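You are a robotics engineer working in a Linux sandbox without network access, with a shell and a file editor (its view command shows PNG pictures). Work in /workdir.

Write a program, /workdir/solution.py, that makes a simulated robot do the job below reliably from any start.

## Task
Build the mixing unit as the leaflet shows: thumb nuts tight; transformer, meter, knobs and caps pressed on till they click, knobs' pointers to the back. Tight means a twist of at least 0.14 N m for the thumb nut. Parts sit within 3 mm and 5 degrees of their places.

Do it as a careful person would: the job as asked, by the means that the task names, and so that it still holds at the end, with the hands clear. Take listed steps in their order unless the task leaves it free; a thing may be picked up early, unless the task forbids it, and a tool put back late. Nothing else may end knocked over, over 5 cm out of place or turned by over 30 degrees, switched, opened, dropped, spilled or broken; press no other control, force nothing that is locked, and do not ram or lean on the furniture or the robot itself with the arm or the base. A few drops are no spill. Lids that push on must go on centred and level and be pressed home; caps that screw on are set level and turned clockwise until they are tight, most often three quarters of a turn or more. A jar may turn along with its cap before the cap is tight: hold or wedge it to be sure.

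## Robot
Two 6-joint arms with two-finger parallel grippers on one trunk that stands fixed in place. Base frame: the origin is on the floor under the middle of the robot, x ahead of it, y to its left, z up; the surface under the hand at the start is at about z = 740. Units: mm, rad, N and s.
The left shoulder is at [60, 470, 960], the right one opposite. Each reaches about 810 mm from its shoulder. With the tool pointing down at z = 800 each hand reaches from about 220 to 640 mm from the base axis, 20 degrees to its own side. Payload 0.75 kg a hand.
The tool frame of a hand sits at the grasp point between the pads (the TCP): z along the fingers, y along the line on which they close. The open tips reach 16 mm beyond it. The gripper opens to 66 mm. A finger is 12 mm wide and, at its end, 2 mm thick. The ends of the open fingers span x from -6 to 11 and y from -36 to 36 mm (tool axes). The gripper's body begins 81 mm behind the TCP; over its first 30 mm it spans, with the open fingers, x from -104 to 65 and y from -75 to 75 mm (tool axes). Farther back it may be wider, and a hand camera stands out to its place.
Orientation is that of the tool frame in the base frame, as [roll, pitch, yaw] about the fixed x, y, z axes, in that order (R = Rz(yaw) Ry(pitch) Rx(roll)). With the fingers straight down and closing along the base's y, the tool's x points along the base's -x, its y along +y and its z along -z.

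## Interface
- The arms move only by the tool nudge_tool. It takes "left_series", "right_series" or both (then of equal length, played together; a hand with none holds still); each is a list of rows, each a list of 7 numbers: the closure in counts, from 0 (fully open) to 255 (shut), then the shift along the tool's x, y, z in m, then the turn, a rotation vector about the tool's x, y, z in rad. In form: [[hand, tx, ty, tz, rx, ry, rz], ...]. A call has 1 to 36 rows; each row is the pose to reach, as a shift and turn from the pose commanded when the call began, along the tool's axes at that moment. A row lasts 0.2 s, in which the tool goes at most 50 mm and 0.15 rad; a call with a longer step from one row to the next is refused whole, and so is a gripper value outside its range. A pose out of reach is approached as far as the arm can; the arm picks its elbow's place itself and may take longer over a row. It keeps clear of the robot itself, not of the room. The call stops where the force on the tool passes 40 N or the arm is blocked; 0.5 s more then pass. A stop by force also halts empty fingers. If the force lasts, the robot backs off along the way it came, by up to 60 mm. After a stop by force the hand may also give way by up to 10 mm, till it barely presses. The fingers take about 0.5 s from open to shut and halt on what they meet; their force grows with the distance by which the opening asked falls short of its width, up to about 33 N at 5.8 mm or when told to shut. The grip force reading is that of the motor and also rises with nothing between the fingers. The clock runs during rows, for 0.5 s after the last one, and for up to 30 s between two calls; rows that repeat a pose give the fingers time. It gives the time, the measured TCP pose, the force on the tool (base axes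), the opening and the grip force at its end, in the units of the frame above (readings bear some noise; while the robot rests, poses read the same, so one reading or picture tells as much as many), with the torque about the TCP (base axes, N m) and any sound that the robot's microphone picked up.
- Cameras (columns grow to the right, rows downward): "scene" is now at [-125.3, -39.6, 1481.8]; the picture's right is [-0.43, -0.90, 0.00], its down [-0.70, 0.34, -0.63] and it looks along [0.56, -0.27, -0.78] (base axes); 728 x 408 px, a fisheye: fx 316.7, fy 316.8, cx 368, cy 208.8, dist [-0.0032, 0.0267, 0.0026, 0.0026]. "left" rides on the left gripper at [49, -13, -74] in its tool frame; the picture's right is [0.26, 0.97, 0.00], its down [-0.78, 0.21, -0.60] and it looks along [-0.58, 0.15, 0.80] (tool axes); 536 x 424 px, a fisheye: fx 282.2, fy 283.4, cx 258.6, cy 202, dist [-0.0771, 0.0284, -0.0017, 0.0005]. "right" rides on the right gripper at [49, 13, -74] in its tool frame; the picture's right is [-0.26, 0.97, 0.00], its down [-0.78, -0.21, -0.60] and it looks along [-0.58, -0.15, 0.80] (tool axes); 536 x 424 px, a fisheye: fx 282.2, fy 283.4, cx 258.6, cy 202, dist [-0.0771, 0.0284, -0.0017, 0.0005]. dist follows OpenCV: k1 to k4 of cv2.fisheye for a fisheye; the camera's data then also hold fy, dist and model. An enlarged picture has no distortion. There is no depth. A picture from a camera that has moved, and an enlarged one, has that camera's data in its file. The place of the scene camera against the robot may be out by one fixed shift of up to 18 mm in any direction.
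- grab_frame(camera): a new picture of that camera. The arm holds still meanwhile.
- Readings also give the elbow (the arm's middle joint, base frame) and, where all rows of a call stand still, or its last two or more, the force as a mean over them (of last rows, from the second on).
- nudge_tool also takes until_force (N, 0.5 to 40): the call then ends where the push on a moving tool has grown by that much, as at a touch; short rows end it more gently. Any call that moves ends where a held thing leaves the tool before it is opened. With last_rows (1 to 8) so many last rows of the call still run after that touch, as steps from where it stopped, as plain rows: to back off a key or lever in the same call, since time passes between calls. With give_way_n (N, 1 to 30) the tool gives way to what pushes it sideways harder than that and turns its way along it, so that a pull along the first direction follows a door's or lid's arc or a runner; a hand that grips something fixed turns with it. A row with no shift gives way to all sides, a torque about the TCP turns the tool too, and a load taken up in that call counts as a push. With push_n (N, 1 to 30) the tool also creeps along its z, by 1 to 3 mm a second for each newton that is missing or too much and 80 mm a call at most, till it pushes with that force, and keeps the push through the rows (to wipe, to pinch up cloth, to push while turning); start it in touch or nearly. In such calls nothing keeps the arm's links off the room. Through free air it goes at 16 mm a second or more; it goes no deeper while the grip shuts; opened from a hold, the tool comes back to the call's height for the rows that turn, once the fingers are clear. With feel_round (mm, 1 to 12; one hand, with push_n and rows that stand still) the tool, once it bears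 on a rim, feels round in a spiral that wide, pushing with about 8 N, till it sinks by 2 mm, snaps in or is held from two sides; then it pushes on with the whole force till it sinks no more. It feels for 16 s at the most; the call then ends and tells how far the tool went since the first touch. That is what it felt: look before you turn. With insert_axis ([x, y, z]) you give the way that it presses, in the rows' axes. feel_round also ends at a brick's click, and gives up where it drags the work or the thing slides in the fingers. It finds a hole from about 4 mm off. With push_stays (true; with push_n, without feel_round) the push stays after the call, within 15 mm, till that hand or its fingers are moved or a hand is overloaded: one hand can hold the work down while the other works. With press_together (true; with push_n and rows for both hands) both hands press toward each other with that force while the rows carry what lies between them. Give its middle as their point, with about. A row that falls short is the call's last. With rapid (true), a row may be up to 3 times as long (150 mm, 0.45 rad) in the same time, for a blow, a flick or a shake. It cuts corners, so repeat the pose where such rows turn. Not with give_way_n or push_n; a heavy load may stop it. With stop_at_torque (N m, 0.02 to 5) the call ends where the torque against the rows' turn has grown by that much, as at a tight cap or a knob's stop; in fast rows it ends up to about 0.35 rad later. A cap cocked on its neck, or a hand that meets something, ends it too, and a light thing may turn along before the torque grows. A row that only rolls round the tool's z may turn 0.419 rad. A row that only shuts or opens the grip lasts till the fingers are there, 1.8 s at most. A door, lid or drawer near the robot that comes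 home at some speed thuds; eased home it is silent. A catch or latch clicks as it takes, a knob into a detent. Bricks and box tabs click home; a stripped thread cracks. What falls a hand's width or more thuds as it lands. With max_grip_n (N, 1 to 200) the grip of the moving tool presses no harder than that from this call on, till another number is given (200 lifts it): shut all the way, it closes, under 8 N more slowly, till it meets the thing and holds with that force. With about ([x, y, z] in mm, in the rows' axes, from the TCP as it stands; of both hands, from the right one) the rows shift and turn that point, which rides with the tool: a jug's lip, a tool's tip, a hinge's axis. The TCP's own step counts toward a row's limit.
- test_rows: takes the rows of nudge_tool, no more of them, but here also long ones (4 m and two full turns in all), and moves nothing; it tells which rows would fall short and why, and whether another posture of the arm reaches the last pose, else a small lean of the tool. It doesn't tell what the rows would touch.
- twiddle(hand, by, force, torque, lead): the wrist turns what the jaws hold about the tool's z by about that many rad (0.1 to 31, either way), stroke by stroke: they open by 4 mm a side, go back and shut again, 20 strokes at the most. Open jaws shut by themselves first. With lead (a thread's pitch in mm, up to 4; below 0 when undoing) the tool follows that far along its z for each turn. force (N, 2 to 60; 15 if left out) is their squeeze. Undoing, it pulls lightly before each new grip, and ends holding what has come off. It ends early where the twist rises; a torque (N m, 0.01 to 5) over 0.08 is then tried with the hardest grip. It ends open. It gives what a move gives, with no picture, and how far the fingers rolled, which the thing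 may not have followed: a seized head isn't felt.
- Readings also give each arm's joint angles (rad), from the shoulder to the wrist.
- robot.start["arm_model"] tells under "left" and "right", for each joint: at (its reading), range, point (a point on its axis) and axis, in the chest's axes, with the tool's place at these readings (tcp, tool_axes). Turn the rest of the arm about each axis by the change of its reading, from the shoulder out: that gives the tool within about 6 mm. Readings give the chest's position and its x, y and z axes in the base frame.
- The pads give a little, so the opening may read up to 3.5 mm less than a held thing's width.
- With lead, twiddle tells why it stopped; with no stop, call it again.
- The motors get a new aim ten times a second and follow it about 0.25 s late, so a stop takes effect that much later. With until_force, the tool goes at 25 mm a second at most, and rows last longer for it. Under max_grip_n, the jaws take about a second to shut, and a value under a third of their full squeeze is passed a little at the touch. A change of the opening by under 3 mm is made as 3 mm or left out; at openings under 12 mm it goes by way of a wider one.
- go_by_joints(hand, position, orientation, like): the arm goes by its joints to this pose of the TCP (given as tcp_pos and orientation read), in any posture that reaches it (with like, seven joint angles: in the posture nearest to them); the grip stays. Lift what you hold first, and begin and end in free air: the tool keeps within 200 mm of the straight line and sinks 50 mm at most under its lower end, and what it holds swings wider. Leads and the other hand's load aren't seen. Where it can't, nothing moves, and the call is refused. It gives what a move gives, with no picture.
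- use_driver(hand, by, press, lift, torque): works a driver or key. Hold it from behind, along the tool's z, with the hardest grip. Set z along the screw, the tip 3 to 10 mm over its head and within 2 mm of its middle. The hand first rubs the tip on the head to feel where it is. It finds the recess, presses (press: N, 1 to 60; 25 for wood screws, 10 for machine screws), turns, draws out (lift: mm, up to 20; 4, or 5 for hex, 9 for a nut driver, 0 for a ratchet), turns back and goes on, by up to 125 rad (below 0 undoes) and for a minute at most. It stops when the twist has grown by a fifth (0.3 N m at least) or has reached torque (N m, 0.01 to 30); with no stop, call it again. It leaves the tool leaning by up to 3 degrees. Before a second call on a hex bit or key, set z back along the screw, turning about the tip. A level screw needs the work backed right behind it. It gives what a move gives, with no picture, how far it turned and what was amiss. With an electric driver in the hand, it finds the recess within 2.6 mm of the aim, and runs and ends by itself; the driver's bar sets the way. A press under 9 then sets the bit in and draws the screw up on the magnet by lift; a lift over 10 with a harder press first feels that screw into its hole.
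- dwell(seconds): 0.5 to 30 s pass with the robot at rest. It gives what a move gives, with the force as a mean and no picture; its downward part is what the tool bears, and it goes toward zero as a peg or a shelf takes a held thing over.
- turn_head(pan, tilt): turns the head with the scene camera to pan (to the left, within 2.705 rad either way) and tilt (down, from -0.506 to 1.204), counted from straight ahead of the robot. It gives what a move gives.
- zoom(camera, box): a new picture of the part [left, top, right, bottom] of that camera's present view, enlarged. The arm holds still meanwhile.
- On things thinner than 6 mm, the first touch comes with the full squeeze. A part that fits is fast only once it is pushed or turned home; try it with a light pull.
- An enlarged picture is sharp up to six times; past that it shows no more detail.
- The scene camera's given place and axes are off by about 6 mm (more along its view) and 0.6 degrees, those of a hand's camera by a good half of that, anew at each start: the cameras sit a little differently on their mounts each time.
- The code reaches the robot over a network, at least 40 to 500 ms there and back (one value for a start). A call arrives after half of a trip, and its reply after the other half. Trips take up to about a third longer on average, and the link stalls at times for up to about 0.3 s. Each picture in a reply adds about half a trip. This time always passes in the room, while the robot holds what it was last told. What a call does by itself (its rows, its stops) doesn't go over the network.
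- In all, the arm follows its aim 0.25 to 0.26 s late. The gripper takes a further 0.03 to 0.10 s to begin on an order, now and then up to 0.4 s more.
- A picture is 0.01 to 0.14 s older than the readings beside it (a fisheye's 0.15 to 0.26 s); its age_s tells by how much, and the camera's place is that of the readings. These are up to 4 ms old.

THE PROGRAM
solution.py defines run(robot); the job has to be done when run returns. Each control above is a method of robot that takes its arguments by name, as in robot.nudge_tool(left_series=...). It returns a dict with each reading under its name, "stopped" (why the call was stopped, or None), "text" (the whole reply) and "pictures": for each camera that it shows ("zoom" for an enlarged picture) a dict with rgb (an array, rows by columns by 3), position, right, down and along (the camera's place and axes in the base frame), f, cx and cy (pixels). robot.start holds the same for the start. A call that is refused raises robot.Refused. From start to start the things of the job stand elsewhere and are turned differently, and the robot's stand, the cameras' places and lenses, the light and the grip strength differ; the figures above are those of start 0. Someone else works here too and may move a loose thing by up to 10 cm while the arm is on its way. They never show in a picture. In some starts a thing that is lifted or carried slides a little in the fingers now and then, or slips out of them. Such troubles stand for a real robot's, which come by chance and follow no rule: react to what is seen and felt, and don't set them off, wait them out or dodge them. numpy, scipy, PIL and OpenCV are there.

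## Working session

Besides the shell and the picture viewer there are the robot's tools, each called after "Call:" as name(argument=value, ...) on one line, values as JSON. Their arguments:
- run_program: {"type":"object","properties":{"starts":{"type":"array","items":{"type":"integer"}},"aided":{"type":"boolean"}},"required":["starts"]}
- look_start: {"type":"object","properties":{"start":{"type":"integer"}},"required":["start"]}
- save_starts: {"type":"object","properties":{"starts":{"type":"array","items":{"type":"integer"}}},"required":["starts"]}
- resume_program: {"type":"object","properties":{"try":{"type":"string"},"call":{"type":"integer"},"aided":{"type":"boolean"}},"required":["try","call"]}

Start 0 reads:
t: 0.0
left_tcp_pos: [343.8, 85.6, 995.2]
left_orientation: [3.138, -0.005, -3.142]
left_contact_force: [0.1, -0.1, 0.0]
left_torque: [0.0, 0.03, 0.02]
left_opening: 66.0
left_grasp_force: 0.1
left_joint angles: [0.934, 0.431, 0.0, 1.183, 0.002, 1.534, 0.934]
left_elbow: [166.0, 326.0, 1207.9]
right_tcp_pos: [352.2, -224.2, 1081.1]
right_orientation: [-3.131, -0.012, -3.138]
right_contact_force: [0.0, 0.9, -0.1]
right_torque: [-0.02, 0.0, -0.02]
right_opening: 66.0
right_grasp_force: 0.1
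right_joint angles: [0.7, 0.091, 0.0, 1.389, 0.0, 1.677, 0.696]
right_elbow: [126.1, -413.9, 1253.2]
chest position: [-0.1, 0.1, 960.2]
chest axes: [[1.0, 0.0004, 0.0], [-0.0004, 1.0, 0.0], [0.0, 0.0, 1.0]]
head pan, tilt: [-0.45, 0.894]
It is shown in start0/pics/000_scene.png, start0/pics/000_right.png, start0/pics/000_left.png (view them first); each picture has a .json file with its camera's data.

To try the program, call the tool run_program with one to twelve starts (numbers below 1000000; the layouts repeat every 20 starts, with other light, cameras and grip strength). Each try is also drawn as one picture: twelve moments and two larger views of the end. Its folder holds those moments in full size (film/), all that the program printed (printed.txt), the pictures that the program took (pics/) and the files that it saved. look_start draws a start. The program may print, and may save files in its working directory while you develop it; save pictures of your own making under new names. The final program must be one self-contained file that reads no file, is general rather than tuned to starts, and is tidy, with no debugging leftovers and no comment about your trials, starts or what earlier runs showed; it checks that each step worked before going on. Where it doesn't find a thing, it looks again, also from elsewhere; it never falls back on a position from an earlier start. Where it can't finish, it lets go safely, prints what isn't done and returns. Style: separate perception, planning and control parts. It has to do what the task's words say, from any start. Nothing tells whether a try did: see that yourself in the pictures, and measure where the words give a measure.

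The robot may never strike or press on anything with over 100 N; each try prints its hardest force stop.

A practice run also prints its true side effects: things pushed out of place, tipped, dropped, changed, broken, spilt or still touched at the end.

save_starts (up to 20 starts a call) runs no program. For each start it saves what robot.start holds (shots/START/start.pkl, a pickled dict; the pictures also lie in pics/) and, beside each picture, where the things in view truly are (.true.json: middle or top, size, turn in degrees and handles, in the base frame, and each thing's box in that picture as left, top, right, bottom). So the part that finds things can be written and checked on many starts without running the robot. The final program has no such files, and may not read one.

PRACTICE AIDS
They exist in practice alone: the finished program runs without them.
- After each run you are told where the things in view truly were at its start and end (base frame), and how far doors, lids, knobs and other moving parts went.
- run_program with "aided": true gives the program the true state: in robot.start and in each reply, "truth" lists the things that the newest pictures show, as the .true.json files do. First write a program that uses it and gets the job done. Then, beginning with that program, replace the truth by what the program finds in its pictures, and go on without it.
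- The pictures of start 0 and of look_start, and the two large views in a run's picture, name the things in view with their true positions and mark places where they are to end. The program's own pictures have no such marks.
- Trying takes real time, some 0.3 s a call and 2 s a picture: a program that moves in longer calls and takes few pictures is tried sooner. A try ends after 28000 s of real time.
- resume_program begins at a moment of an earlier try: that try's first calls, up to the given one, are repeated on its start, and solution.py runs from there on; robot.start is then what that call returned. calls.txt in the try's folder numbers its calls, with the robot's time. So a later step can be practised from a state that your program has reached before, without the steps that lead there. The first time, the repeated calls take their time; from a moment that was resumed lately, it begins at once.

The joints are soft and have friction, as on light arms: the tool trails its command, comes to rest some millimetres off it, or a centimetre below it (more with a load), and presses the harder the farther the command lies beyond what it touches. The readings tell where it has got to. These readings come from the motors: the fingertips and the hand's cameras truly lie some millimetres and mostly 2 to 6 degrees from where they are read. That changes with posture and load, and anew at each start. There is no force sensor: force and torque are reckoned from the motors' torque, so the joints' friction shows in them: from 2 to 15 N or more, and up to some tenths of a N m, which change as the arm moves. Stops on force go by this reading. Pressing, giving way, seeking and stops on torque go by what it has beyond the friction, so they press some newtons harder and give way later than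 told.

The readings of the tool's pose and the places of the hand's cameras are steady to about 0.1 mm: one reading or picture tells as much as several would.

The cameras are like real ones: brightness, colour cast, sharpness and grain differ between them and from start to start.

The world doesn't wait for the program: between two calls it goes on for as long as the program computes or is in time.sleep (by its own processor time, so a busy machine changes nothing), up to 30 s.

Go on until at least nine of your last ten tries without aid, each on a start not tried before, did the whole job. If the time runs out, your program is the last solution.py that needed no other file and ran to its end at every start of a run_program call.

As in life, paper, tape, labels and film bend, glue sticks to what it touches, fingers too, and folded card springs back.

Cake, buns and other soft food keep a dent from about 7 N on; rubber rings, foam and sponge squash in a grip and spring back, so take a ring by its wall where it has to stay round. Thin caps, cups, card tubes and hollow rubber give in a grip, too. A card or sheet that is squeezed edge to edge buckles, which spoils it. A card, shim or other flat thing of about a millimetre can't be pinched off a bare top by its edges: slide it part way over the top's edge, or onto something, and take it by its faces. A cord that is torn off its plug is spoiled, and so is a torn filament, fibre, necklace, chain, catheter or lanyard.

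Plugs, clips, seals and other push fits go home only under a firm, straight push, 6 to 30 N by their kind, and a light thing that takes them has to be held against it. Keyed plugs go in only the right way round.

```bash
cd /workdir; ls -laR . | head -50; cat start0/pics/*.json; nproc; free -g; python3 --version; python3 -c "import cv2, scipy, numpy; print(cv2.__version__, scipy.__version__, numpy.__version__)"
```

```text
.:
total 16
drwxr-xr-x  4 agent agent 4096 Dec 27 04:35 .
drwxr-xr-x 22 root  root  4096 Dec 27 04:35 ..
drwxr-xr-x  2 agent agent 4096 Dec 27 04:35 pics
drwxr-xr-x  3 agent agent 4096 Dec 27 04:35 start0

./pics:
total 8
drwxr-xr-x 2 agent agent 4096 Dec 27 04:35 .
drwxr-xr-x 4 agent agent 4096 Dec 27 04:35 ..

./start0:
total 12
drwxr-xr-x 3 agent agent 4096 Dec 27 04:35 .
drwxr-xr-x 4 agent agent 4096 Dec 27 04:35 ..
drwxr-xr-x 2 agent agent 4096 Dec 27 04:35 pics

./start0/pics:
total 968
drwxr-xr-x 2 agent agent   4096 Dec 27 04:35 .
drwxr-xr-x 3 agent agent   4096 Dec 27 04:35 ..
-rw-r--r-- 1 agent agent    270 Jan  1  1970 000_left.json
-rw-r--r-- 1 agent agent 271683 Jan  1  1970 000_left.png
-rw-r--r-- 1 agent agent    275 Jan  1  1970 000_right.json
-rw-r--r-- 1 agent agent 295006 Jan  1  1970 000_right.png
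-rw-r--r-- 1 agent agent    274 Jan  1  1970 000_scene.json
-rw-r--r-- 1 agent agent 396507 Jan  1  1970 000_scene.png
{"position": [296.0, 72.7, 1069.2], "right": [-0.2563, 0.9666, 0.0048], "down": [0.779, 0.2036, 0.593], "along": [0.5722, 0.1558, -0.8052], "f": 282.2, "cx": 258.6, "cy": 202.0, "fy": 283.4, "dist": [-0.0771, 0.0284, -0.0017, 0.0005], "model": "fisheye", "age_s": 0.211}{"position": [305.4, -210.5, 1154.9], "right": [0.253, 0.9674, -0.0133], "down": [0.7838, -0.1968, 0.5889], "along": [0.5671, -0.1595, -0.8081], "f": 282.2, "cx": 258.6, "cy": 202.0, "fy": 283.4, "dist": [-0.0771, 0.0284, -0.0017, 0.0005], "model": "fisheye", "age_s": 0.174}{"position": [-125.3, -39.6, 1481.8], "right": [-0.4346, -0.9006, 0.0], "down": [-0.7023, 0.3389, -0.6261], "along": [0.5638, -0.2721, -0.7798], "f": 316.7, "cx": 368.0, "cy": 208.8, "fy": 316.8, "dist": [-0.0032, 0.0267, 0.0026, 0.0026], "model": "fisheye", "age_s": 0.168}2
               total        used        free      shared  buff/cache   available
Mem:               3           0           3           0           0           3
Swap:              0           0           0
Python 3.13.15
4.12.0 1.16.1 2.3.5
```

View /workdir/start0/pics/000_scene.png

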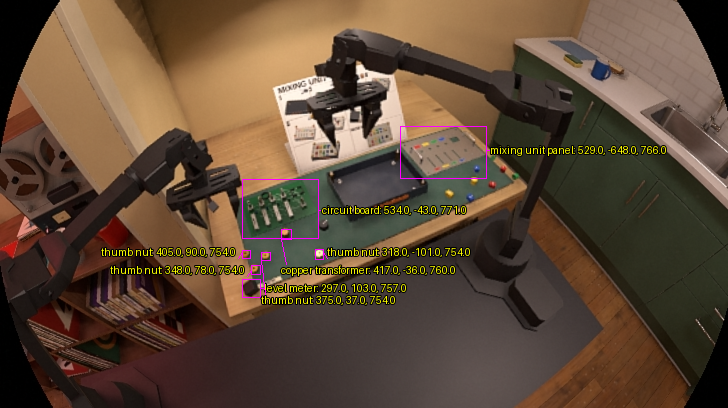

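View /workdir/start0/pics/000_right.png

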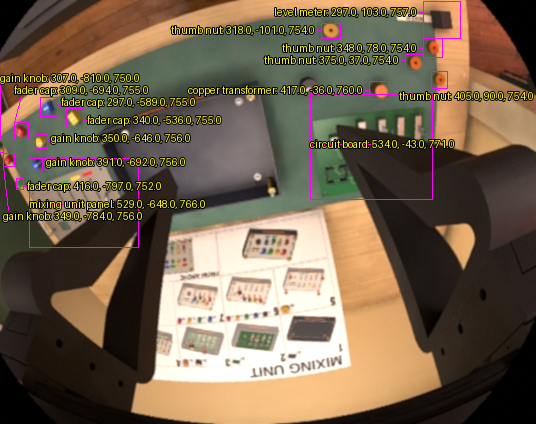

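View /workdir/start0/pics/000_left.png

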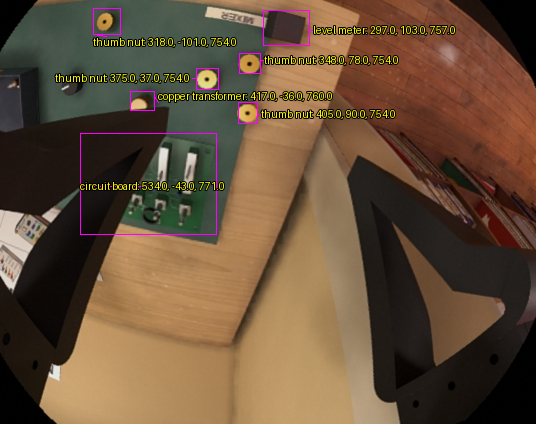

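Call:
save_starts(starts=[0,1,2,3,4,5,6,7,8,9,10,11,12,13,14,15,16,17,18,19])

```text
shots/0: start.pkl, pics/000_scene.true.json, pics/000_right.true.json, pics/000_left.true.json
shots/1: start.pkl, pics/000_scene.true.json, pics/000_right.true.json, pics/000_left.true.json
shots/2: start.pkl, pics/000_scene.true.json, pics/000_right.true.json, pics/000_left.true.json
shots/3: start.pkl, pics/000_scene.true.json, pics/000_right.true.json, pics/000_left.true.json
shots/4: start.pkl, pics/000_scene.true.json, pics/000_right.true.json, pics/000_left.true.json
shots/5: start.pkl, pics/000_scene.true.json, pics/000_right.true.json, pics/000_left.true.json
shots/6: start.pkl, pics/000_scene.true.json, pics/000_right.true.json, pics/000_left.true.json
shots/7: start.pkl, pics/000_scene.true.json, pics/000_right.true.json, pics/000_left.true.json
shots/8: start.pkl, pics/000_scene.true.json, pics/000_right.true.json, pics/000_left.true.json
shots/9: start.pkl, pics/000_scene.true.json, pics/000_right.true.json, pics/000_left.true.json
shots/10: start.pkl, pics/000_scene.true.json, pics/000_right.true.json, pics/000_left.true.json
shots/11: start.pkl, pics/000_scene.true.json, pics/000_right.true.json, pics/000_left.true.json
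shots/12: start.pkl, pics/000_scene.true.json, pics/000_right.true.json, pics/000_left.true.json
shots/13: start.pkl, pics/000_scene.true.json, pics/000_right.true.json, pics/000_left.true.json
shots/14: start.pkl, pics/000_scene.true.json, pics/000_right.true.json, pics/000_left.true.json
shots/15: start.pkl, pics/000_scene.true.json, pics/000_right.true.json, pics/000_left.true.json
shots/16: start.pkl, pics/000_scene.true.json, pics/000_right.true.json, pics/000_left.true.json
shots/17: start.pkl, pics/000_scene.true.json, pics/000_right.true.json, pics/000_left.true.json
shots/18: start.pkl, pics/000_scene.true.json, pics/000_right.true.json, pics/000_left.true.json
shots/19: start.pkl, pics/000_scene.true.json, pics/000_right.true.json, pics/000_left.true.json
```

Call:
look_start(start=1)

```text
t: 0.0
left_tcp_pos: [302.6, 182.8, 1092.7]
left_orientation: [3.131, -0.012, 3.138]
left_contact_force: [0.2, 0.7, 0.5]
left_torque: [-0.03, -0.03, 0.04]
left_opening: 65.9
left_grasp_force: 0.1
left_joint angles: [0.869, 0.073, 0.0, 1.372, 0.003, 1.712, 0.866]
left_elbow: [112.7, 407.8, 1254.9]
right_tcp_pos: [323.9, -141.6, 1045.7]
right_orientation: [-3.133, -0.008, -3.138]
right_contact_force: [0.2, 0.1, 0.0]
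right_torque: [-0.02, -0.03, 0.01]
right_opening: 65.9
right_grasp_force: 0.0
right_joint angles: [0.894, 0.22, 0.0, 1.332, 0.002, 1.602, 0.89]
right_elbow: [136.9, -373.9, 1239.9]
chest position: [-0.1, -0.2, 960.0]
chest axes: [[1.0, 0.0, 0.0], [0.0, 1.0, 0.0], [0.0, 0.0, 1.0]]
head pan, tilt: [0.021, 0.909]
pictures: runs/002_start1/pics/000_scene.png, runs/002_start1/pics/000_right.png, runs/002_start1/pics/000_left.png
```

```bash
cd /workdir; cat shots/0/pics/000_scene.true.json; echo; cat shots/0/pics/000_right.true.json; echo; python3 -c "
import pickle
d=pickle.load(open('shots/0/start.pkl','rb'))
for k,v in d.items():
    if k=='pictures':
        for c,p in v.items(): print(c,{kk:(vv if kk!='rgb' else vv.shape) for kk,vv in p.items()})
    else: print(k,':',v)
"
```

```text
{"time_s": 0.0, "things": [{"name": "circuit board", "centre": [534.0, -43.0, 771.0], "size": [210.0, 150.0, 47.0], "yaw": -90.0, "tilt": 0, "foot_top_z": [748.0, 795.0], "box": [242, 179, 318, 238]}, {"name": "mixing unit panel", "centre": [529.0, -648.0, 766.0], "size": [260.0, 180.0, 38.0], "yaw": -90.0, "tilt": 0, "foot_top_z": [748.0, 785.0], "handles": [[529.0, -531.0, 780.0], [529.0, -765.0, 780.0]], "box": [400, 126, 486, 178]}, {"name": "copper transformer", "centre": [417.0, -36.0, 760.0], "size": [22.0, 22.0, 24.0], "yaw": 88.0, "tilt": 0, "foot_top_z": [748.0, 772.0], "box": [281, 229, 291, 239]}, {"name": "level meter", "centre": [297.0, 103.0, 757.0], "size": [32.0, 24.0, 34.0], "yaw": -176.0, "tilt": 112, "foot_top_z": [740.0, 774.0], "box": [242, 279, 260, 297]}, {"name": "gain knob", "centre": [349.0, -784.0, 756.0], "size": [20.0, 20.0, 17.0], "yaw": -118.0, "tilt": 0, "foot_top_z": [748.0, 765.0]}, {"name": "fader cap", "centre": [309.0, -694.0, 755.0], "size": [15.0, 22.0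, 15.0], "yaw": 131.0, "tilt": 0, "foot_top_z": [748.0, 763.0]}, {"name": "thumb nut", "centre": [348.0, 78.0, 754.0], "size": [22.0, 22.0, 13.0], "yaw": 77.0, "tilt": 0, "foot_top_z": [748.0, 761.0], "box": [251, 265, 260, 274]}, {"name": "gain knob", "centre": [350.0, -646.0, 756.0], "size": [20.0, 20.0, 17.0], "yaw": -29.0, "tilt": 0, "foot_top_z": [748.0, 765.0]}, {"name": "fader cap", "centre": [340.0, -536.0, 755.0], "size": [15.0, 22.0, 15.0], "yaw": -75.0, "tilt": 0, "foot_top_z": [748.0, 763.0]}, {"name": "thumb nut", "centre": [318.0, -101.0, 754.0], "size": [22.0, 22.0, 13.0], "yaw": -154.0, "tilt": 0, "foot_top_z": [748.0, 761.0], "box": [315, 249, 323, 259]}, {"name": "gain knob", "centre": [307.0, -810.0, 750.0], "size": [20.0, 20.0, 17.0], "yaw": 0.0, "tilt": 90, "foot_top_z": [736.0, 764.0]}, {"name": "fader cap", "centre": [416.0, -797.0, 752.0], "size": [15.0, 22.0, 15.0], "yaw": -160.0, "tilt": 23, "foot_top_z": [740.0, 764.0]}, {"name": "thumb nut", "centre": [405.0, 90.0, 754.0], "size": [22.0, 22.0, 13.0], "yaw": -175.0, "tilt": 0, "foot_top_z": [748.0, 761.0], "box": [242, 250, 250, 258]}, {"name": "gain knob", "centre": [391.0, -692.0, 756.0], "size": [20.0, 20.0, 17.0], "yaw": 2.0, "tilt": 0, "foot_top_z": [748.0, 765.0]}, {"name": "fader cap", "centre": [297.0, -589.0, 755.0], "size": [15.0, 22.0, 15.0], "yaw": -91.0, "tilt": 0, "foot_top_z": [748.0, 763.0]}, {"name": "thumb nut", "centre": [375.0, 37.0, 754.0], "size": [22.0, 22.0, 13.0], "yaw": 69.0, "tilt": 0, "foot_top_z": [748.0, 761.0], "box": [261, 252, 270, 260]}]}
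{"time_s": 0.0, "things": [{"name": "circuit board", "centre": [534.0, -43.0, 771.0], "size": [210.0, 150.0, 47.0], "yaw": -90.0, "tilt": 0, "foot_top_z": [748.0, 795.0], "box": [310, 94, 432, 199]}, {"name": "mixing unit panel", "centre": [529.0, -648.0, 766.0], "size": [260.0, 180.0, 38.0], "yaw": -90.0, "tilt": 0, "foot_top_z": [748.0, 785.0], "handles": [[529.0, -531.0, 780.0], [529.0, -765.0, 780.0]], "box": [29, 158, 138, 247]}, {"name": "copper transformer", "centre": [417.0, -36.0, 760.0], "size": [22.0, 22.0, 24.0], "yaw": 88.0, "tilt": 0, "foot_top_z": [748.0, 772.0], "box": [369, 81, 389, 99]}, {"name": "level meter", "centre": [297.0, 103.0, 757.0], "size": [32.0, 24.0, 34.0], "yaw": -176.0, "tilt": 112, "foot_top_z": [740.0, 774.0], "box": [423, 1, 460, 38]}, {"name": "gain knob", "centre": [349.0, -784.0, 756.0], "size": [20.0, 20.0, 17.0], "yaw": -118.0, "tilt": 0, "foot_top_z": [748.0, 765.0], "box": [3, 153, 14, 166]}, {"name": "fader cap", "centre": [309.0, -694.0, 755.0], "size": [15.0, 22.0, 15.0], "yaw": 131.0, "tilt": 0, "foot_top_z": [748.0, 763.0], "box": [14, 122, 28, 139]}, {"name": "thumb nut", "centre": [348.0, 78.0, 754.0], "size": [22.0, 22.0, 13.0], "yaw": 77.0, "tilt": 0, "foot_top_z": [748.0, 761.0], "box": [423, 38, 442, 57]}, {"name": "gain knob", "centre": [350.0, -646.0, 756.0], "size": [20.0, 20.0, 17.0], "yaw": -29.0, "tilt": 0, "foot_top_z": [748.0, 765.0], "box": [35, 134, 47, 148]}, {"name": "fader cap", "centre": [340.0, -536.0, 755.0], "size": [15.0, 22.0, 15.0], "yaw": -75.0, "tilt": 0, "foot_top_z": [748.0, 763.0], "box": [66, 108, 83, 127]}, {"name": "thumb nut", "centre": [318.0, -101.0, 754.0], "size": [22.0, 22.0, 13.0], "yaw": -154.0, "tilt": 0, "foot_top_z": [748.0, 761.0], "box": [321, 23, 340, 38]}, {"name": "gain knob",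 "centre": [307.0, -810.0, 750.0], "size": [20.0, 20.0, 17.0], "yaw": 0.0, "tilt": 90, "foot_top_z": [736.0, 764.0], "box": [-7, 139, 3, 152]}, {"name": "fader cap", "centre": [416.0, -797.0, 752.0], "size": [15.0, 22.0, 15.0], "yaw": -160.0, "tilt": 23, "foot_top_z": [740.0, 764.0], "box": [16, 178, 23, 189]}, {"name": "thumb nut", "centre": [405.0, 90.0, 754.0], "size": [22.0, 22.0, 13.0], "yaw": -175.0, "tilt": 0, "foot_top_z": [748.0, 761.0], "box": [431, 71, 447, 88]}, {"name": "gain knob", "centre": [391.0, -692.0, 756.0], "size": [20.0, 20.0, 17.0], "yaw": 2.0, "tilt": 0, "foot_top_z": [748.0, 765.0], "box": [31, 158, 42, 171]}, {"name": "fader cap", "centre": [297.0, -589.0, 755.0], "size": [15.0, 22.0, 15.0], "yaw": -91.0, "tilt": 0, "foot_top_z": [748.0, 763.0], "box": [40, 97, 57, 116]}, {"name": "thumb nut", "centre": [375.0, 37.0, 754.0], "size": [22.0, 22.0, 13.0], "yaw": 69.0, "tilt": 0, "foot_top_z": [748.0, 761.0], "box": [405, 54, 423, 71]}]}
stopped : None
text : t: 0.0
left_tcp_pos: [343.8, 85.6, 995.2]
left_orientation: [3.138, -0.005, -3.142]
left_contact_force: [0.1, -0.1, 0.0]
left_torque: [0.0, 0.03, 0.02]
left_opening: 66.0
left_grasp_force: 0.1
left_joint angles: [0.934, 0.431, 0.0, 1.183, 0.002, 1.534, 0.934]
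left_elbow: [166.0, 326.0, 1207.9]
right_tcp_pos: [352.2, -224.2, 1081.1]
right_orientation: [-3.131, -0.012, -3.138]
right_contact_force: [0.0, 0.9, -0.1]
right_torque: [-0.02, 0.0, -0.02]
right_opening: 66.0
right_grasp_force: 0.1
right_joint angles: [0.7, 0.091, 0.0, 1.389, 0.0, 1.677, 0.696]
right_elbow: [126.1, -413.9, 1253.2]
chest position: [-0.1, 0.1, 960.2]
chest axes: [[1.0, 0.0004, 0.0], [-0.0004, 1.0, 0.0], [0.0, 0.0, 1.0]]
head pan, tilt: [-0.45, 0.894]
t : 0.0
left_tcp_pos : [343.8, 85.6, 995.2]
left_orientation : [3.138, -0.005, -3.142]
left_contact_force : [0.1, -0.1, 0.0]
left_torque : [0.0, 0.03, 0.02]
left_opening : 66.0
left_grasp_force : 0.1
left_joint angles : [0.934, 0.431, 0.0, 1.183, 0.002, 1.534, 0.934]
left_elbow : [166.0, 326.0, 1207.9]
right_tcp_pos : [352.2, -224.2, 1081.1]
right_orientation : [-3.131, -0.012, -3.138]
right_contact_force : [0.0, 0.9, -0.1]
right_torque : [-0.02, 0.0, -0.02]
right_opening : 66.0
right_grasp_force : 0.1
right_joint angles : [0.7, 0.091, 0.0, 1.389, 0.0, 1.677, 0.696]
right_elbow : [126.1, -413.9, 1253.2]
chest position : [-0.1, 0.1, 960.2]
chest axes : [[1.0, 0.0004, 0.0], [-0.0004, 1.0, 0.0], [0.0, 0.0, 1.0]]
head pan, tilt : [-0.45, 0.894]
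scene {'position': array([-125.3,  -39.6, 1481.8]), 'right': array([-0.4346, -0.9006,  0.    ]), 'down': array([-0.7023,  0.3389, -0.6261]), 'along': array([ 0.5638, -0.2721, -0.7798]), 'f': 316.7, 'cx': 368.0, 'cy': 208.8, 'fy': 316.8, 'dist': array([-0.0032,  0.0267,  0.0026,  0.0026]), 'model': 'fisheye', 'age_s': 0.168, 'rgb': (408, 728, 3)}
right {'position': array([ 305.4, -210.5, 1154.9]), 'right': array([ 0.253 ,  0.9674, -0.0133]), 'down': array([ 0.7838, -0.1968,  0.5889]), 'along': array([ 0.5671, -0.1595, -0.8081]), 'f': 282.2, 'cx': 258.6, 'cy': 202.0, 'fy': 283.4, 'dist': array([-0.0771,  0.0284, -0.0017,  0.0005]), 'model': 'fisheye', 'age_s': 0.174, 'rgb': (424, 536, 3)}
left {'position': array([ 296. ,   72.7, 1069.2]), 'right': array([-0.2563,  0.9666,  0.0048]), 'down': array([0.779 , 0.2036, 0.593 ]), 'along': array([ 0.5722,  0.1558, -0.8052]), 'f': 282.2, 'cx': 258.6, 'cy': 202.0, 'fy': 283.4, 'dist': array([-0.0771,  0.0284, -0.0017,  0.0005]), 'model': 'fisheye', 'age_s': 0.211, 'rgb': (424, 536, 3)}
arm_model : {'left': {'at': [0.93427, 0.43057, 0.0, 1.18333, 0.00227, 1.5338, 0.9334], 'range': [[-3.05433, 3.05433], [-1.81514, 1.22173], [0.0, 0.0], [0.03491, 3.10669], [-3.05433, 3.05433], [-1.8326, 2.19911], [-3.05433, 3.05433]], 'point': [[60.0, 470.0, -48.1], [60.0, 470.0, 0.0], [60.0, 470.0, 0.0], [166.6, 325.8, 247.8], [285.4, 165.1, 239.2], [344.7, 84.8, 234.9], [344.2, 85.1, 130.1]], 'axis': [[0.0, 0.0, -1.0], [0.8042, 0.5944, 0.0], [0.0, 0.0, 0.0], [0.8042, 0.5944, 0.0], [-0.5938, 0.8034, 0.0431], [0.8041, 0.5945, -0.0023], [0.0055, -0.0034, 1.0]], 'slides': [False, False, False, False, False, False, False], 'tcp': [343.7, 85.4, 35.1], 'tool_axes': [[-1.0, 0.0, 0.0047], [0.0, 1.0, 0.0034], [-0.0047, 0.0034, -1.0]]}, 'right': {'at': [0.69918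, 0.08988, 0.0, 1.38998, 0.0, 1.67813, 0.69569], 'range': [[-3.05433, 3.05433], [-1.81514, 1.22173], [0.0, 0.0], [0.03491, 3.10669], [-3.05433, 3.05433], [-1.8326, 2.19911], [-3.05433, 3.05433]], 'point': [[60.0, -470.0, -48.0], [60.0, -470.0, 0.0], [60.0, -470.0, 0.0], [126.0, -414.5, 293.4], [278.5, -286.3, 311.6], [354.7, -222.2, 320.7], [353.4, -223.3, 216.0]], 'axis': [[0.0, 0.0, 1.0], [-0.6435, 0.7654, 0.0], [0.0, 0.0, 0.0], [-0.6435, 0.7654, 0.0], [0.7623, 0.6409, 0.0908], [-0.6435, 0.7654, 0.0001], [-0.0126, -0.0105, -0.9999]], 'slides': [False, False, False, False, False, False, False], 'tcp': [352.3, -224.3, 121.0], 'tool_axes': [[-0.9999, -0.0026, 0.0118], [-0.0027, 0.9999, -0.0105], [-0.0118, -0.0105, -0.9999]]}}
```

View /workdir/runs/002_start1/pics/000_scene.png

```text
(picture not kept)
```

```bash
cd /workdir; python3 -c "
import json,pickle
for s in range(20):
    things={}
    for c in ['scene','left','right']:
        for t in json.load(open(f'shots/{s}/pics/000_{c}.true.json'))['things']:
            things[(t['name'],tuple(t['centre']))]=t
    d=pickle.load(open(f'shots/{s}/start.pkl','rb'))
    print('---',s,d['left_tcp_pos'],d['right_tcp_pos'],d['head pan, tilt'],d['chest position'],d['chest axes'][0], d['pictures']['scene']['position'], len(things))
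    for k in sorted(things):
        t=things[k]; print('   ',t['name'],t['centre'],t['size'],t['yaw'],t['tilt'],t['foot_top_z'])
" > /tmp/all.txt; head -150 /tmp/all.txt
```

```text
--- 0 [343.8, 85.6, 995.2] [352.2, -224.2, 1081.1] [-0.45, 0.894] [-0.1, 0.1, 960.2] [1.0, 0.0004, 0.0] [-125.3  -39.6 1481.8] 16
    circuit board [534.0, -43.0, 771.0] [210.0, 150.0, 47.0] -90.0 0 [748.0, 795.0]
    copper transformer [417.0, -36.0, 760.0] [22.0, 22.0, 24.0] 88.0 0 [748.0, 772.0]
    fader cap [297.0, -589.0, 755.0] [15.0, 22.0, 15.0] -91.0 0 [748.0, 763.0]
    fader cap [309.0, -694.0, 755.0] [15.0, 22.0, 15.0] 131.0 0 [748.0, 763.0]
    fader cap [340.0, -536.0, 755.0] [15.0, 22.0, 15.0] -75.0 0 [748.0, 763.0]
    fader cap [416.0, -797.0, 752.0] [15.0, 22.0, 15.0] -160.0 23 [740.0, 764.0]
    gain knob [307.0, -810.0, 750.0] [20.0, 20.0, 17.0] 0.0 90 [736.0, 764.0]
    gain knob [349.0, -784.0, 756.0] [20.0, 20.0, 17.0] -118.0 0 [748.0, 765.0]
    gain knob [350.0, -646.0, 756.0] [20.0, 20.0, 17.0] -29.0 0 [748.0, 765.0]
    gain knob [391.0, -692.0, 756.0] [20.0, 20.0, 17.0] 2.0 0 [748.0, 765.0]
    level meter [297.0, 103.0, 757.0] [32.0, 24.0, 34.0] -176.0 112 [740.0, 774.0]
    mixing unit panel [529.0, -648.0, 766.0] [260.0, 180.0, 38.0] -90.0 0 [748.0, 785.0]
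    thumb nut [318.0, -101.0, 754.0] [22.0, 22.0, 13.0] -154.0 0 [748.0, 761.0]
    thumb nut [348.0, 78.0, 754.0] [22.0, 22.0, 13.0] 77.0 0 [748.0, 761.0]
    thumb nut [375.0, 37.0, 754.0] [22.0, 22.0, 13.0] 69.0 0 [748.0, 761.0]
    thumb nut [405.0, 90.0, 754.0] [22.0, 22.0, 13.0] -175.0 0 [748.0, 761.0]
--- 1 [302.6, 182.8, 1092.7] [323.9, -141.6, 1045.7] [0.021, 0.909] [-0.1, -0.2, 960.0] [1.0, 0.0, 0.0] [-117.3    1.9 1480.6] 16
    circuit board [534.0, 57.0, 771.0] [210.0, 150.0, 47.0] -90.0 0 [748.0, 795.0]
    copper transformer [443.0, 221.0, 751.0] [22.0, 22.0, 24.0] 2.0 90 [736.0, 766.0]
    fader cap [346.0, -622.0, 755.0] [15.0, 22.0, 15.0] -11.0 0 [748.0, 763.0]
    fader cap [373.0, -670.0, 755.0] [15.0, 22.0, 15.0] 38.0 0 [748.0, 763.0]
    fader cap [387.0, -439.0, 755.0] [15.0, 22.0, 15.0] 117.0 0 [748.0, 763.0]
    fader cap [410.0, -487.0, 755.0] [15.0, 22.0, 15.0] -146.0 0 [748.0, 763.0]
    gain knob [273.0, -499.0, 750.0] [20.0, 20.0, 17.0] -97.0 90 [736.0, 764.0]
    gain knob [292.0, -702.0, 748.0] [20.0, 20.0, 17.0] -14.0 0 [740.0, 757.0]
    gain knob [301.0, -657.0, 756.0] [20.0, 20.0, 17.0] 135.0 0 [748.0, 765.0]
    gain knob [332.0, -469.0, 756.0] [20.0, 20.0, 17.0] -132.0 0 [748.0, 765.0]
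    level meter [358.0, 116.0, 760.0] [32.0, 24.0, 34.0] 151.0 90 [748.0, 772.0]
    mixing unit panel [529.0, -548.0, 766.0] [260.0, 180.0, 38.0] -90.0 0 [748.0, 785.0]
    thumb nut [296.0, 85.0, 754.0] [22.0, 22.0, 13.0] -162.0 0 [748.0, 761.0]
    thumb nut [317.0, -38.0, 754.0] [22.0, 22.0, 13.0] 67.0 0 [748.0, 761.0]
    thumb nut [389.0, 204.0, 750.0] [22.0, 22.0, 13.0] -175.0 90 [736.0, 765.0]
    thumb nut [395.0, 23.0, 754.0] [22.0, 22.0, 13.0] 8.0 0 [748.0, 761.0]
--- 2 [352.2, 225.1, 1069.4] [329.7, -125.0, 1024.9] [-0.25, 0.934] [0.1, 0.1, 960.0] [1.0, 0.0, 0.0] [-121.8  -21.7 1478.4] 16
    circuit board [584.0, 57.0, 771.0] [210.0, 150.0, 47.0] -90.0 0 [748.0, 795.0]
    copper transformer [362.0, 188.0, 760.0] [22.0, 22.0, 24.0] 95.0 0 [748.0, 772.0]
    fader cap [321.0, -633.0, 747.0] [15.0, 22.0, 15.0] -160.0 90 [740.0, 755.0]
    fader cap [406.0, -489.0, 755.0] [15.0, 22.0, 15.0] -76.0 0 [748.0, 763.0]
    fader cap [410.0, -662.0, 755.0] [15.0, 22.0, 15.0] 123.0 0 [748.0, 763.0]
    gain knob [344.0, -518.0, 756.0] [20.0, 20.0, 17.0] -84.0 0 [748.0, 765.0]
    gain knob [399.0, -602.0, 756.0] [20.0, 20.0, 17.0] -163.0 0 [748.0, 765.0]
    gain knob [441.0, -554.0, 756.0] [20.0, 20.0, 17.0] 96.0 0 [748.0, 765.0]
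    gain knob [460.0, -674.0, 756.0] [20.0, 20.0, 17.0] 43.0 0 [748.0, 765.0]
    level meter [452.0, 191.0, 760.0] [32.0, 24.0, 34.0] 114.0 90 [748.0, 772.0]
    master knob [429.0, -16.0, 756.0] [28.0, 28.0, 17.0] -143.0 0 [748.0, 765.0]
    mixing unit panel [579.0, -548.0, 766.0] [260.0, 180.0, 38.0] -90.0 0 [748.0, 785.0]
    thumb nut [348.0, 114.0, 754.0] [22.0, 22.0, 13.0] 90.0 0 [748.0, 761.0]
    thumb nut [360.0, -16.0, 754.0] [22.0, 22.0, 13.0] -178.0 0 [748.0, 761.0]
    thumb nut [373.0, 36.0, 754.0] [22.0, 22.0, 13.0] 95.0 0 [748.0, 761.0]
    thumb nut [426.0, 79.0, 754.0] [22.0, 22.0, 13.0] -131.0 0 [748.0, 761.0]
--- 3 [303.4, 181.2, 1083.2] [282.5, -54.9, 1042.4] [-0.077, 1.201] [0.2, -0.0, 959.9] [1.0, 0.0, 0.0] [-142.6   -5.  1457.9] 16
    circuit board [534.0, 107.0, 771.0] [210.0, 150.0, 47.0] -90.0 0 [748.0, 795.0]
    copper transformer [350.0, 260.0, 751.0] [22.0, 22.0, 24.0] -1.0 90 [736.0, 766.0]
    fader cap [298.0, -498.0, 755.0] [15.0, 22.0, 15.0] 117.0 0 [748.0, 763.0]
    fader cap [305.0, -612.0, 755.0] [15.0, 22.0, 15.0] -131.0 0 [748.0, 763.0]
    fader cap [315.0, -552.0, 755.0] [15.0, 22.0, 15.0] 113.0 0 [748.0, 763.0]
    fader cap [331.0, -398.0, 755.0] [15.0, 22.0, 15.0] -101.0 0 [748.0, 763.0]
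    gain knob [347.0, -506.0, 756.0] [20.0, 20.0, 17.0] -57.0 0 [748.0, 765.0]
    gain knob [358.0, -445.0, 756.0] [20.0, 20.0, 17.0] -38.0 0 [748.0, 765.0]
    gain knob [390.0, -633.0, 756.0] [20.0, 20.0, 17.0] -141.0 0 [748.0, 765.0]
    gain knob [414.0, -394.0, 756.0] [20.0, 20.0, 17.0] -178.0 0 [748.0, 765.0]
    level meter [386.0, 104.0, 760.0] [32.0, 24.0, 34.0] -3.0 90 [748.0, 772.0]
    mixing unit panel [529.0, -498.0, 766.0] [260.0, 180.0, 38.0] -90.0 0 [748.0, 785.0]
    thumb nut [315.0, 155.0, 754.0] [22.0, 22.0, 13.0] 148.0 0 [748.0, 761.0]
    thumb nut [382.0, 195.0, 754.0] [22.0, 22.0, 13.0] 58.0 0 [748.0, 761.0]
    thumb nut [385.0, 57.0, 754.0] [22.0, 22.0, 13.0] 28.0 0 [748.0, 761.0]
    thumb nut [426.0, 149.0, 754.0] [22.0, 22.0, 13.0] 133.0 0 [748.0, 761.0]
--- 4 [322.1, 145.4, 1031.5] [341.9, -85.5, 992.7] [-0.532, 0.675] [-0.1, 0.0, 960.1] [1.0, 0.0, 0.0] [-117.   -53.  1503.2] 16
    circuit board [534.0, 57.0, 771.0] [210.0, 150.0, 47.0] -90.0 0 [748.0, 795.0]
    copper transformer [270.0, 151.0, 751.0] [22.0, 22.0, 24.0] -92.0 90 [738.0, 764.0]
    fader cap [297.0, -493.0, 755.0] [15.0, 22.0, 15.0] -61.0 0 [748.0, 763.0]
    fader cap [330.0, -649.0, 755.0] [15.0, 22.0, 15.0] -131.0 0 [748.0, 763.0]
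    fader cap [337.0, -517.0, 755.0] [15.0, 22.0, 15.0] 12.0 0 [748.0, 763.0]
    fader cap [408.0, -582.0, 755.0] [15.0, 22.0, 15.0] -73.0 0 [748.0, 763.0]
    gain knob [297.0, -440.0, 756.0] [20.0, 20.0, 17.0] -124.0 0 [748.0, 765.0]
    gain knob [389.0, -676.0, 756.0] [20.0, 20.0, 17.0] 4.0 0 [748.0, 765.0]
    gain knob [389.0, -488.0, 756.0] [20.0, 20.0, 17.0] 165.0 0 [748.0, 765.0]
    gain knob [404.0, -638.0, 756.0] [20.0, 20.0, 17.0] -17.0 0 [748.0, 765.0]
    level meter [366.0, 105.0, 760.0] [32.0, 24.0, 34.0] 146.0 90 [748.0, 772.0]
    mixing unit panel [529.0, -548.0, 766.0] [260.0, 180.0, 38.0] -90.0 0 [748.0, 785.0]
    thumb nut [300.0, -30.0, 754.0] [22.0, 22.0, 13.0] 0.0 0 [748.0, 761.0]
    thumb nut [330.0, 59.0, 754.0] [22.0, 22.0, 13.0] -138.0 0 [748.0, 761.0]
    thumb nut [335.0, 181.0, 754.0] [22.0, 22.0, 13.0] 110.0 0 [748.0, 761.0]
    thumb nut [454.0, 186.0, 754.0] [22.0, 22.0, 13.0] 95.0 0 [748.0, 761.0]
--- 5 [349.9, 228.4, 1022.6] [286.2, -37.9, 1043.1] [0.108, 1.147] [0.0, 0.1, 960.0] [1.0, 0.0, 0.0] [-137.8    7.5 1461.4] 16
    circuit board [584.0, 107.0, 771.0] [210.0, 150.0, 47.0] -90.0 0 [748.0, 795.0]
    copper transformer [385.0, 194.0, 760.0] [22.0, 22.0, 24.0] 180.0 0 [748.0, 772.0]
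    fader cap [377.0, -490.0, 755.0] [15.0, 22.0, 15.0] -14.0 0 [748.0, 763.0]
    fader cap [398.0, -438.0, 755.0] [15.0, 22.0, 15.0] -86.0 0 [748.0, 763.0]
    fader cap [401.0, -652.0, 747.0] [15.0, 22.0, 15.0] 51.0 0 [740.0, 755.0]
    fader cap [457.0, -504.0, 755.0] [15.0, 22.0, 15.0] -122.0 0 [748.0, 763.0]
    gain knob [343.0, -565.0, 756.0] [20.0, 20.0, 17.0] -171.0 0 [748.0, 765.0]
    gain knob [352.0, -625.0, 756.0] [20.0, 20.0, 17.0] -73.0 0 [748.0, 765.0]
    gain knob [446.0, -540.0, 756.0] [20.0, 20.0, 17.0] 177.0 0 [748.0, 765.0]
    gain knob [453.0, -400.0, 756.0] [20.0, 20.0, 17.0] 80.0 0 [748.0, 765.0]
    level meter [435.0, 218.0, 760.0] [32.0, 24.0, 34.0] -9.0 90 [748.0, 772.0]
    mixing unit panel [579.0, -498.0, 766.0] [260.0, 180.0, 38.0] -90.0 0 [748.0, 785.0]
    thumb nut [350.0, 75.0, 754.0] [22.0, 22.0, 13.0] -57.0 0 [748.0, 761.0]
    thumb nut [351.0, 233.0, 754.0] [22.0, 22.0, 13.0] -6.0 0 [748.0, 761.0]
    thumb nut [380.0, 29.0, 754.0] [22.0, 22.0, 13.0] -28.0 0 [748.0, 761.0]
    thumb nut [391.0, 238.0, 754.0] [22.0, 22.0, 13.0] 170.0 0 [748.0, 761.0]
--- 6 [331.5, 119.8, 1051.5] [450.9, -294.5, 999.1] [-0.326, 1.201] [-0.0, 0.0, 959.9] [1.0, 0.0, 0.0] [-145.8  -20.7 1457.9] 16
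    circuit board [534.0, -43.0, 771.0] [210.0, 150.0, 47.0] -90.0 0 [748.0, 795.0]
    copper transformer [296.0, -14.0, 760.0] [22.0, 22.0, 24.0] 95.0 0 [748.0, 772.0]
    fader cap [294.0, -544.0, 755.0] [15.0, 22.0, 15.0] 129.0 0 [748.0, 763.0]
    fader cap [379.0, -658.0, 755.0] [15.0, 22.0, 15.0] -107.0 0 [748.0, 763.0]
    fader cap [384.0, -727.0, 755.0] [15.0, 22.0, 15.0] -124.0 0 [748.0, 763.0]
    fader cap [404.0, -776.0, 755.0] [15.0, 22.0, 15.0] 10.0 0 [748.0, 763.0]
    gain knob [270.0, -790.0, 750.0] [20.0, 20.0, 17.0] 113.0 86 [736.0, 763.0]
    gain knob [303.0, -677.0, 756.0] [20.0, 20.0, 17.0] 69.0 0 [748.0, 765.0]
    gain knob [340.0, -604.0, 756.0] [20.0, 20.0, 17.0] -128.0 0 [748.0, 765.0]
    gain knob [389.0, -533.0, 756.0] [20.0, 20.0, 17.0] -98.0 0 [748.0, 765.0]
    level meter [445.0, 99.0, 758.0] [32.0, 24.0, 34.0] -153.0 107 [740.0, 777.0]
    mixing unit panel [529.0, -648.0, 766.0] [260.0, 180.0, 38.0] -90.0 0 [748.0, 785.0]
    thumb nut [372.0, -57.0, 754.0] [22.0, 22.0, 13.0] -65.0 0 [748.0, 761.0]
    thumb nut [381.0, 52.0, 754.0] [22.0, 22.0, 13.0] 46.0 0 [748.0, 761.0]
    thumb nut [424.0, -54.0, 754.0] [22.0, 22.0, 13.0] 115.0 0 [748.0, 761.0]
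    thumb nut [510.0, 103.0, 750.0] [22.0, 22.0, 13.0] 178.0 90 [736.0, 765.0]
--- 7 [278.7, 71.3, 1068.9] [381.6, -166.7, 964.9] [-0.752, 0.73] [-0.0, -0.1, 960.2] [1.0, 0.0004, 0.0] [-132.9  -69.4 1497.7] 16
    circuit board [534.0, 7.0, 771.0] [210.0, 150.0, 47.0] -90.0 0 [748.0, 795.0]
    copper transformer [416.0, -15.0, 760.0] [22.0, 22.0, 24.0] -111.0 0 [748.0, 772.0]
    fader cap [295.0, -633.0, 755.0] [15.0, 22.0, 15.0] -167.0 0 [748.0, 763.0]
    fader cap [301.0, -564.0, 755.0] [15.0, 22.0, 15.0] 141.0 0 [748.0, 763.0]
    fader cap [335.0, -512.0, 755.0] [15.0, 22.0, 15.0] -120.0 0 [748.0, 763.0]
    fader cap [403.0, -703.0, 755.0] [15.0, 22.0, 15.0] -29.0 0 [748.0, 763.0]
    gain knob [304.0, -733.0, 756.0] [20.0, 20.0, 17.0] 141.0 0 [748.0, 765.0]
    gain knob [336.0, -642.0, 756.0] [20.0, 20.0, 17.0] 145.0 0 [748.0, 765.0]
    gain knob [393.0, -503.0, 756.0] [20.0, 20.0, 17.0] -110.0 0 [748.0, 765.0]
    gain knob [402.0, -620.0, 756.0] [20.0, 20.0, 17.0] -38.0 0 [748.0, 765.0]
    level meter [339.0, 137.0, 760.0] [32.0, 24.0, 34.0] -114.0 90 [748.0, 772.0]
    mixing unit panel [529.0, -598.0, 766.0] [260.0, 180.0, 38.0] -90.0 0 [748.0, 785.0]
    thumb nut [292.0, 27.0, 754.0] [22.0, 22.0, 13.0] -85.0 0 [748.0, 761.0]
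    thumb nut [341.0, -411.0, 754.0] [22.0, 22.0, 13.0] 171.0 0 [748.0, 761.0]
    thumb nut [400.0, 156.0, 746.0] [22.0, 22.0, 13.0] -11.0 0 [740.0, 753.0]
    thumb nut [406.0, 92.0, 754.0] [22.0, 22.0, 13.0] 11.0 0 [748.0, 761.0]
--- 8 [312.6, 166.4, 1093.1] [341.1, -88.7, 1024.8] [-0.178, 0.593] [-0.1, -0.0, 960.0] [1.0, 0.0, 0.0] [-100.4  -19.2 1512.1] 16
    circuit board [534.0, 57.0, 771.0] [210.0, 150.0, 47.0] -90.0 0 [748.0, 795.0]
    copper transformer [396.0, 183.0, 760.0] [22.0, 22.0, 24.0] 14.0 0 [748.0, 772.0]
    fader cap [284.0, -452.0, 754.0] [15.0, 22.0, 15.0] 116.0 37 [740.0, 768.0]
    fader cap [298.0, -564.0, 755.0] [15.0, 22.0, 15.0] -30.0 0 [748.0, 763.0]
    fader cap [358.0, -550.0, 755.0] [15.0, 22.0, 15.0] -116.0 0 [748.0, 763.0]
    fader cap [380.0, -666.0, 755.0] [15.0, 22.0, 15.0] -105.0 0 [748.0, 763.0]
    gain knob [292.0, -629.0, 756.0] [20.0, 20.0, 17.0] -86.0 0 [748.0, 765.0]
    gain knob [338.0, -455.0, 756.0] [20.0, 20.0, 17.0] -157.0 0 [748.0, 765.0]
    gain knob [378.0, -604.0, 756.0] [20.0, 20.0, 17.0] 100.0 0 [748.0, 765.0]
    gain knob [411.0, -496.0, 756.0] [20.0, 20.0, 17.0] 130.0 0 [748.0, 765.0]
    level meter [377.0, 93.0, 760.0] [32.0, 24.0, 34.0] -95.0 90 [748.0, 772.0]
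    mixing unit panel [529.0, -548.0, 766.0] [260.0, 180.0, 38.0] -90.0 0 [748.0, 785.0]
    thumb nut [294.0, 29.0, 754.0] [22.0, 22.0, 13.0] 151.0 0 [748.0, 761.0]
```

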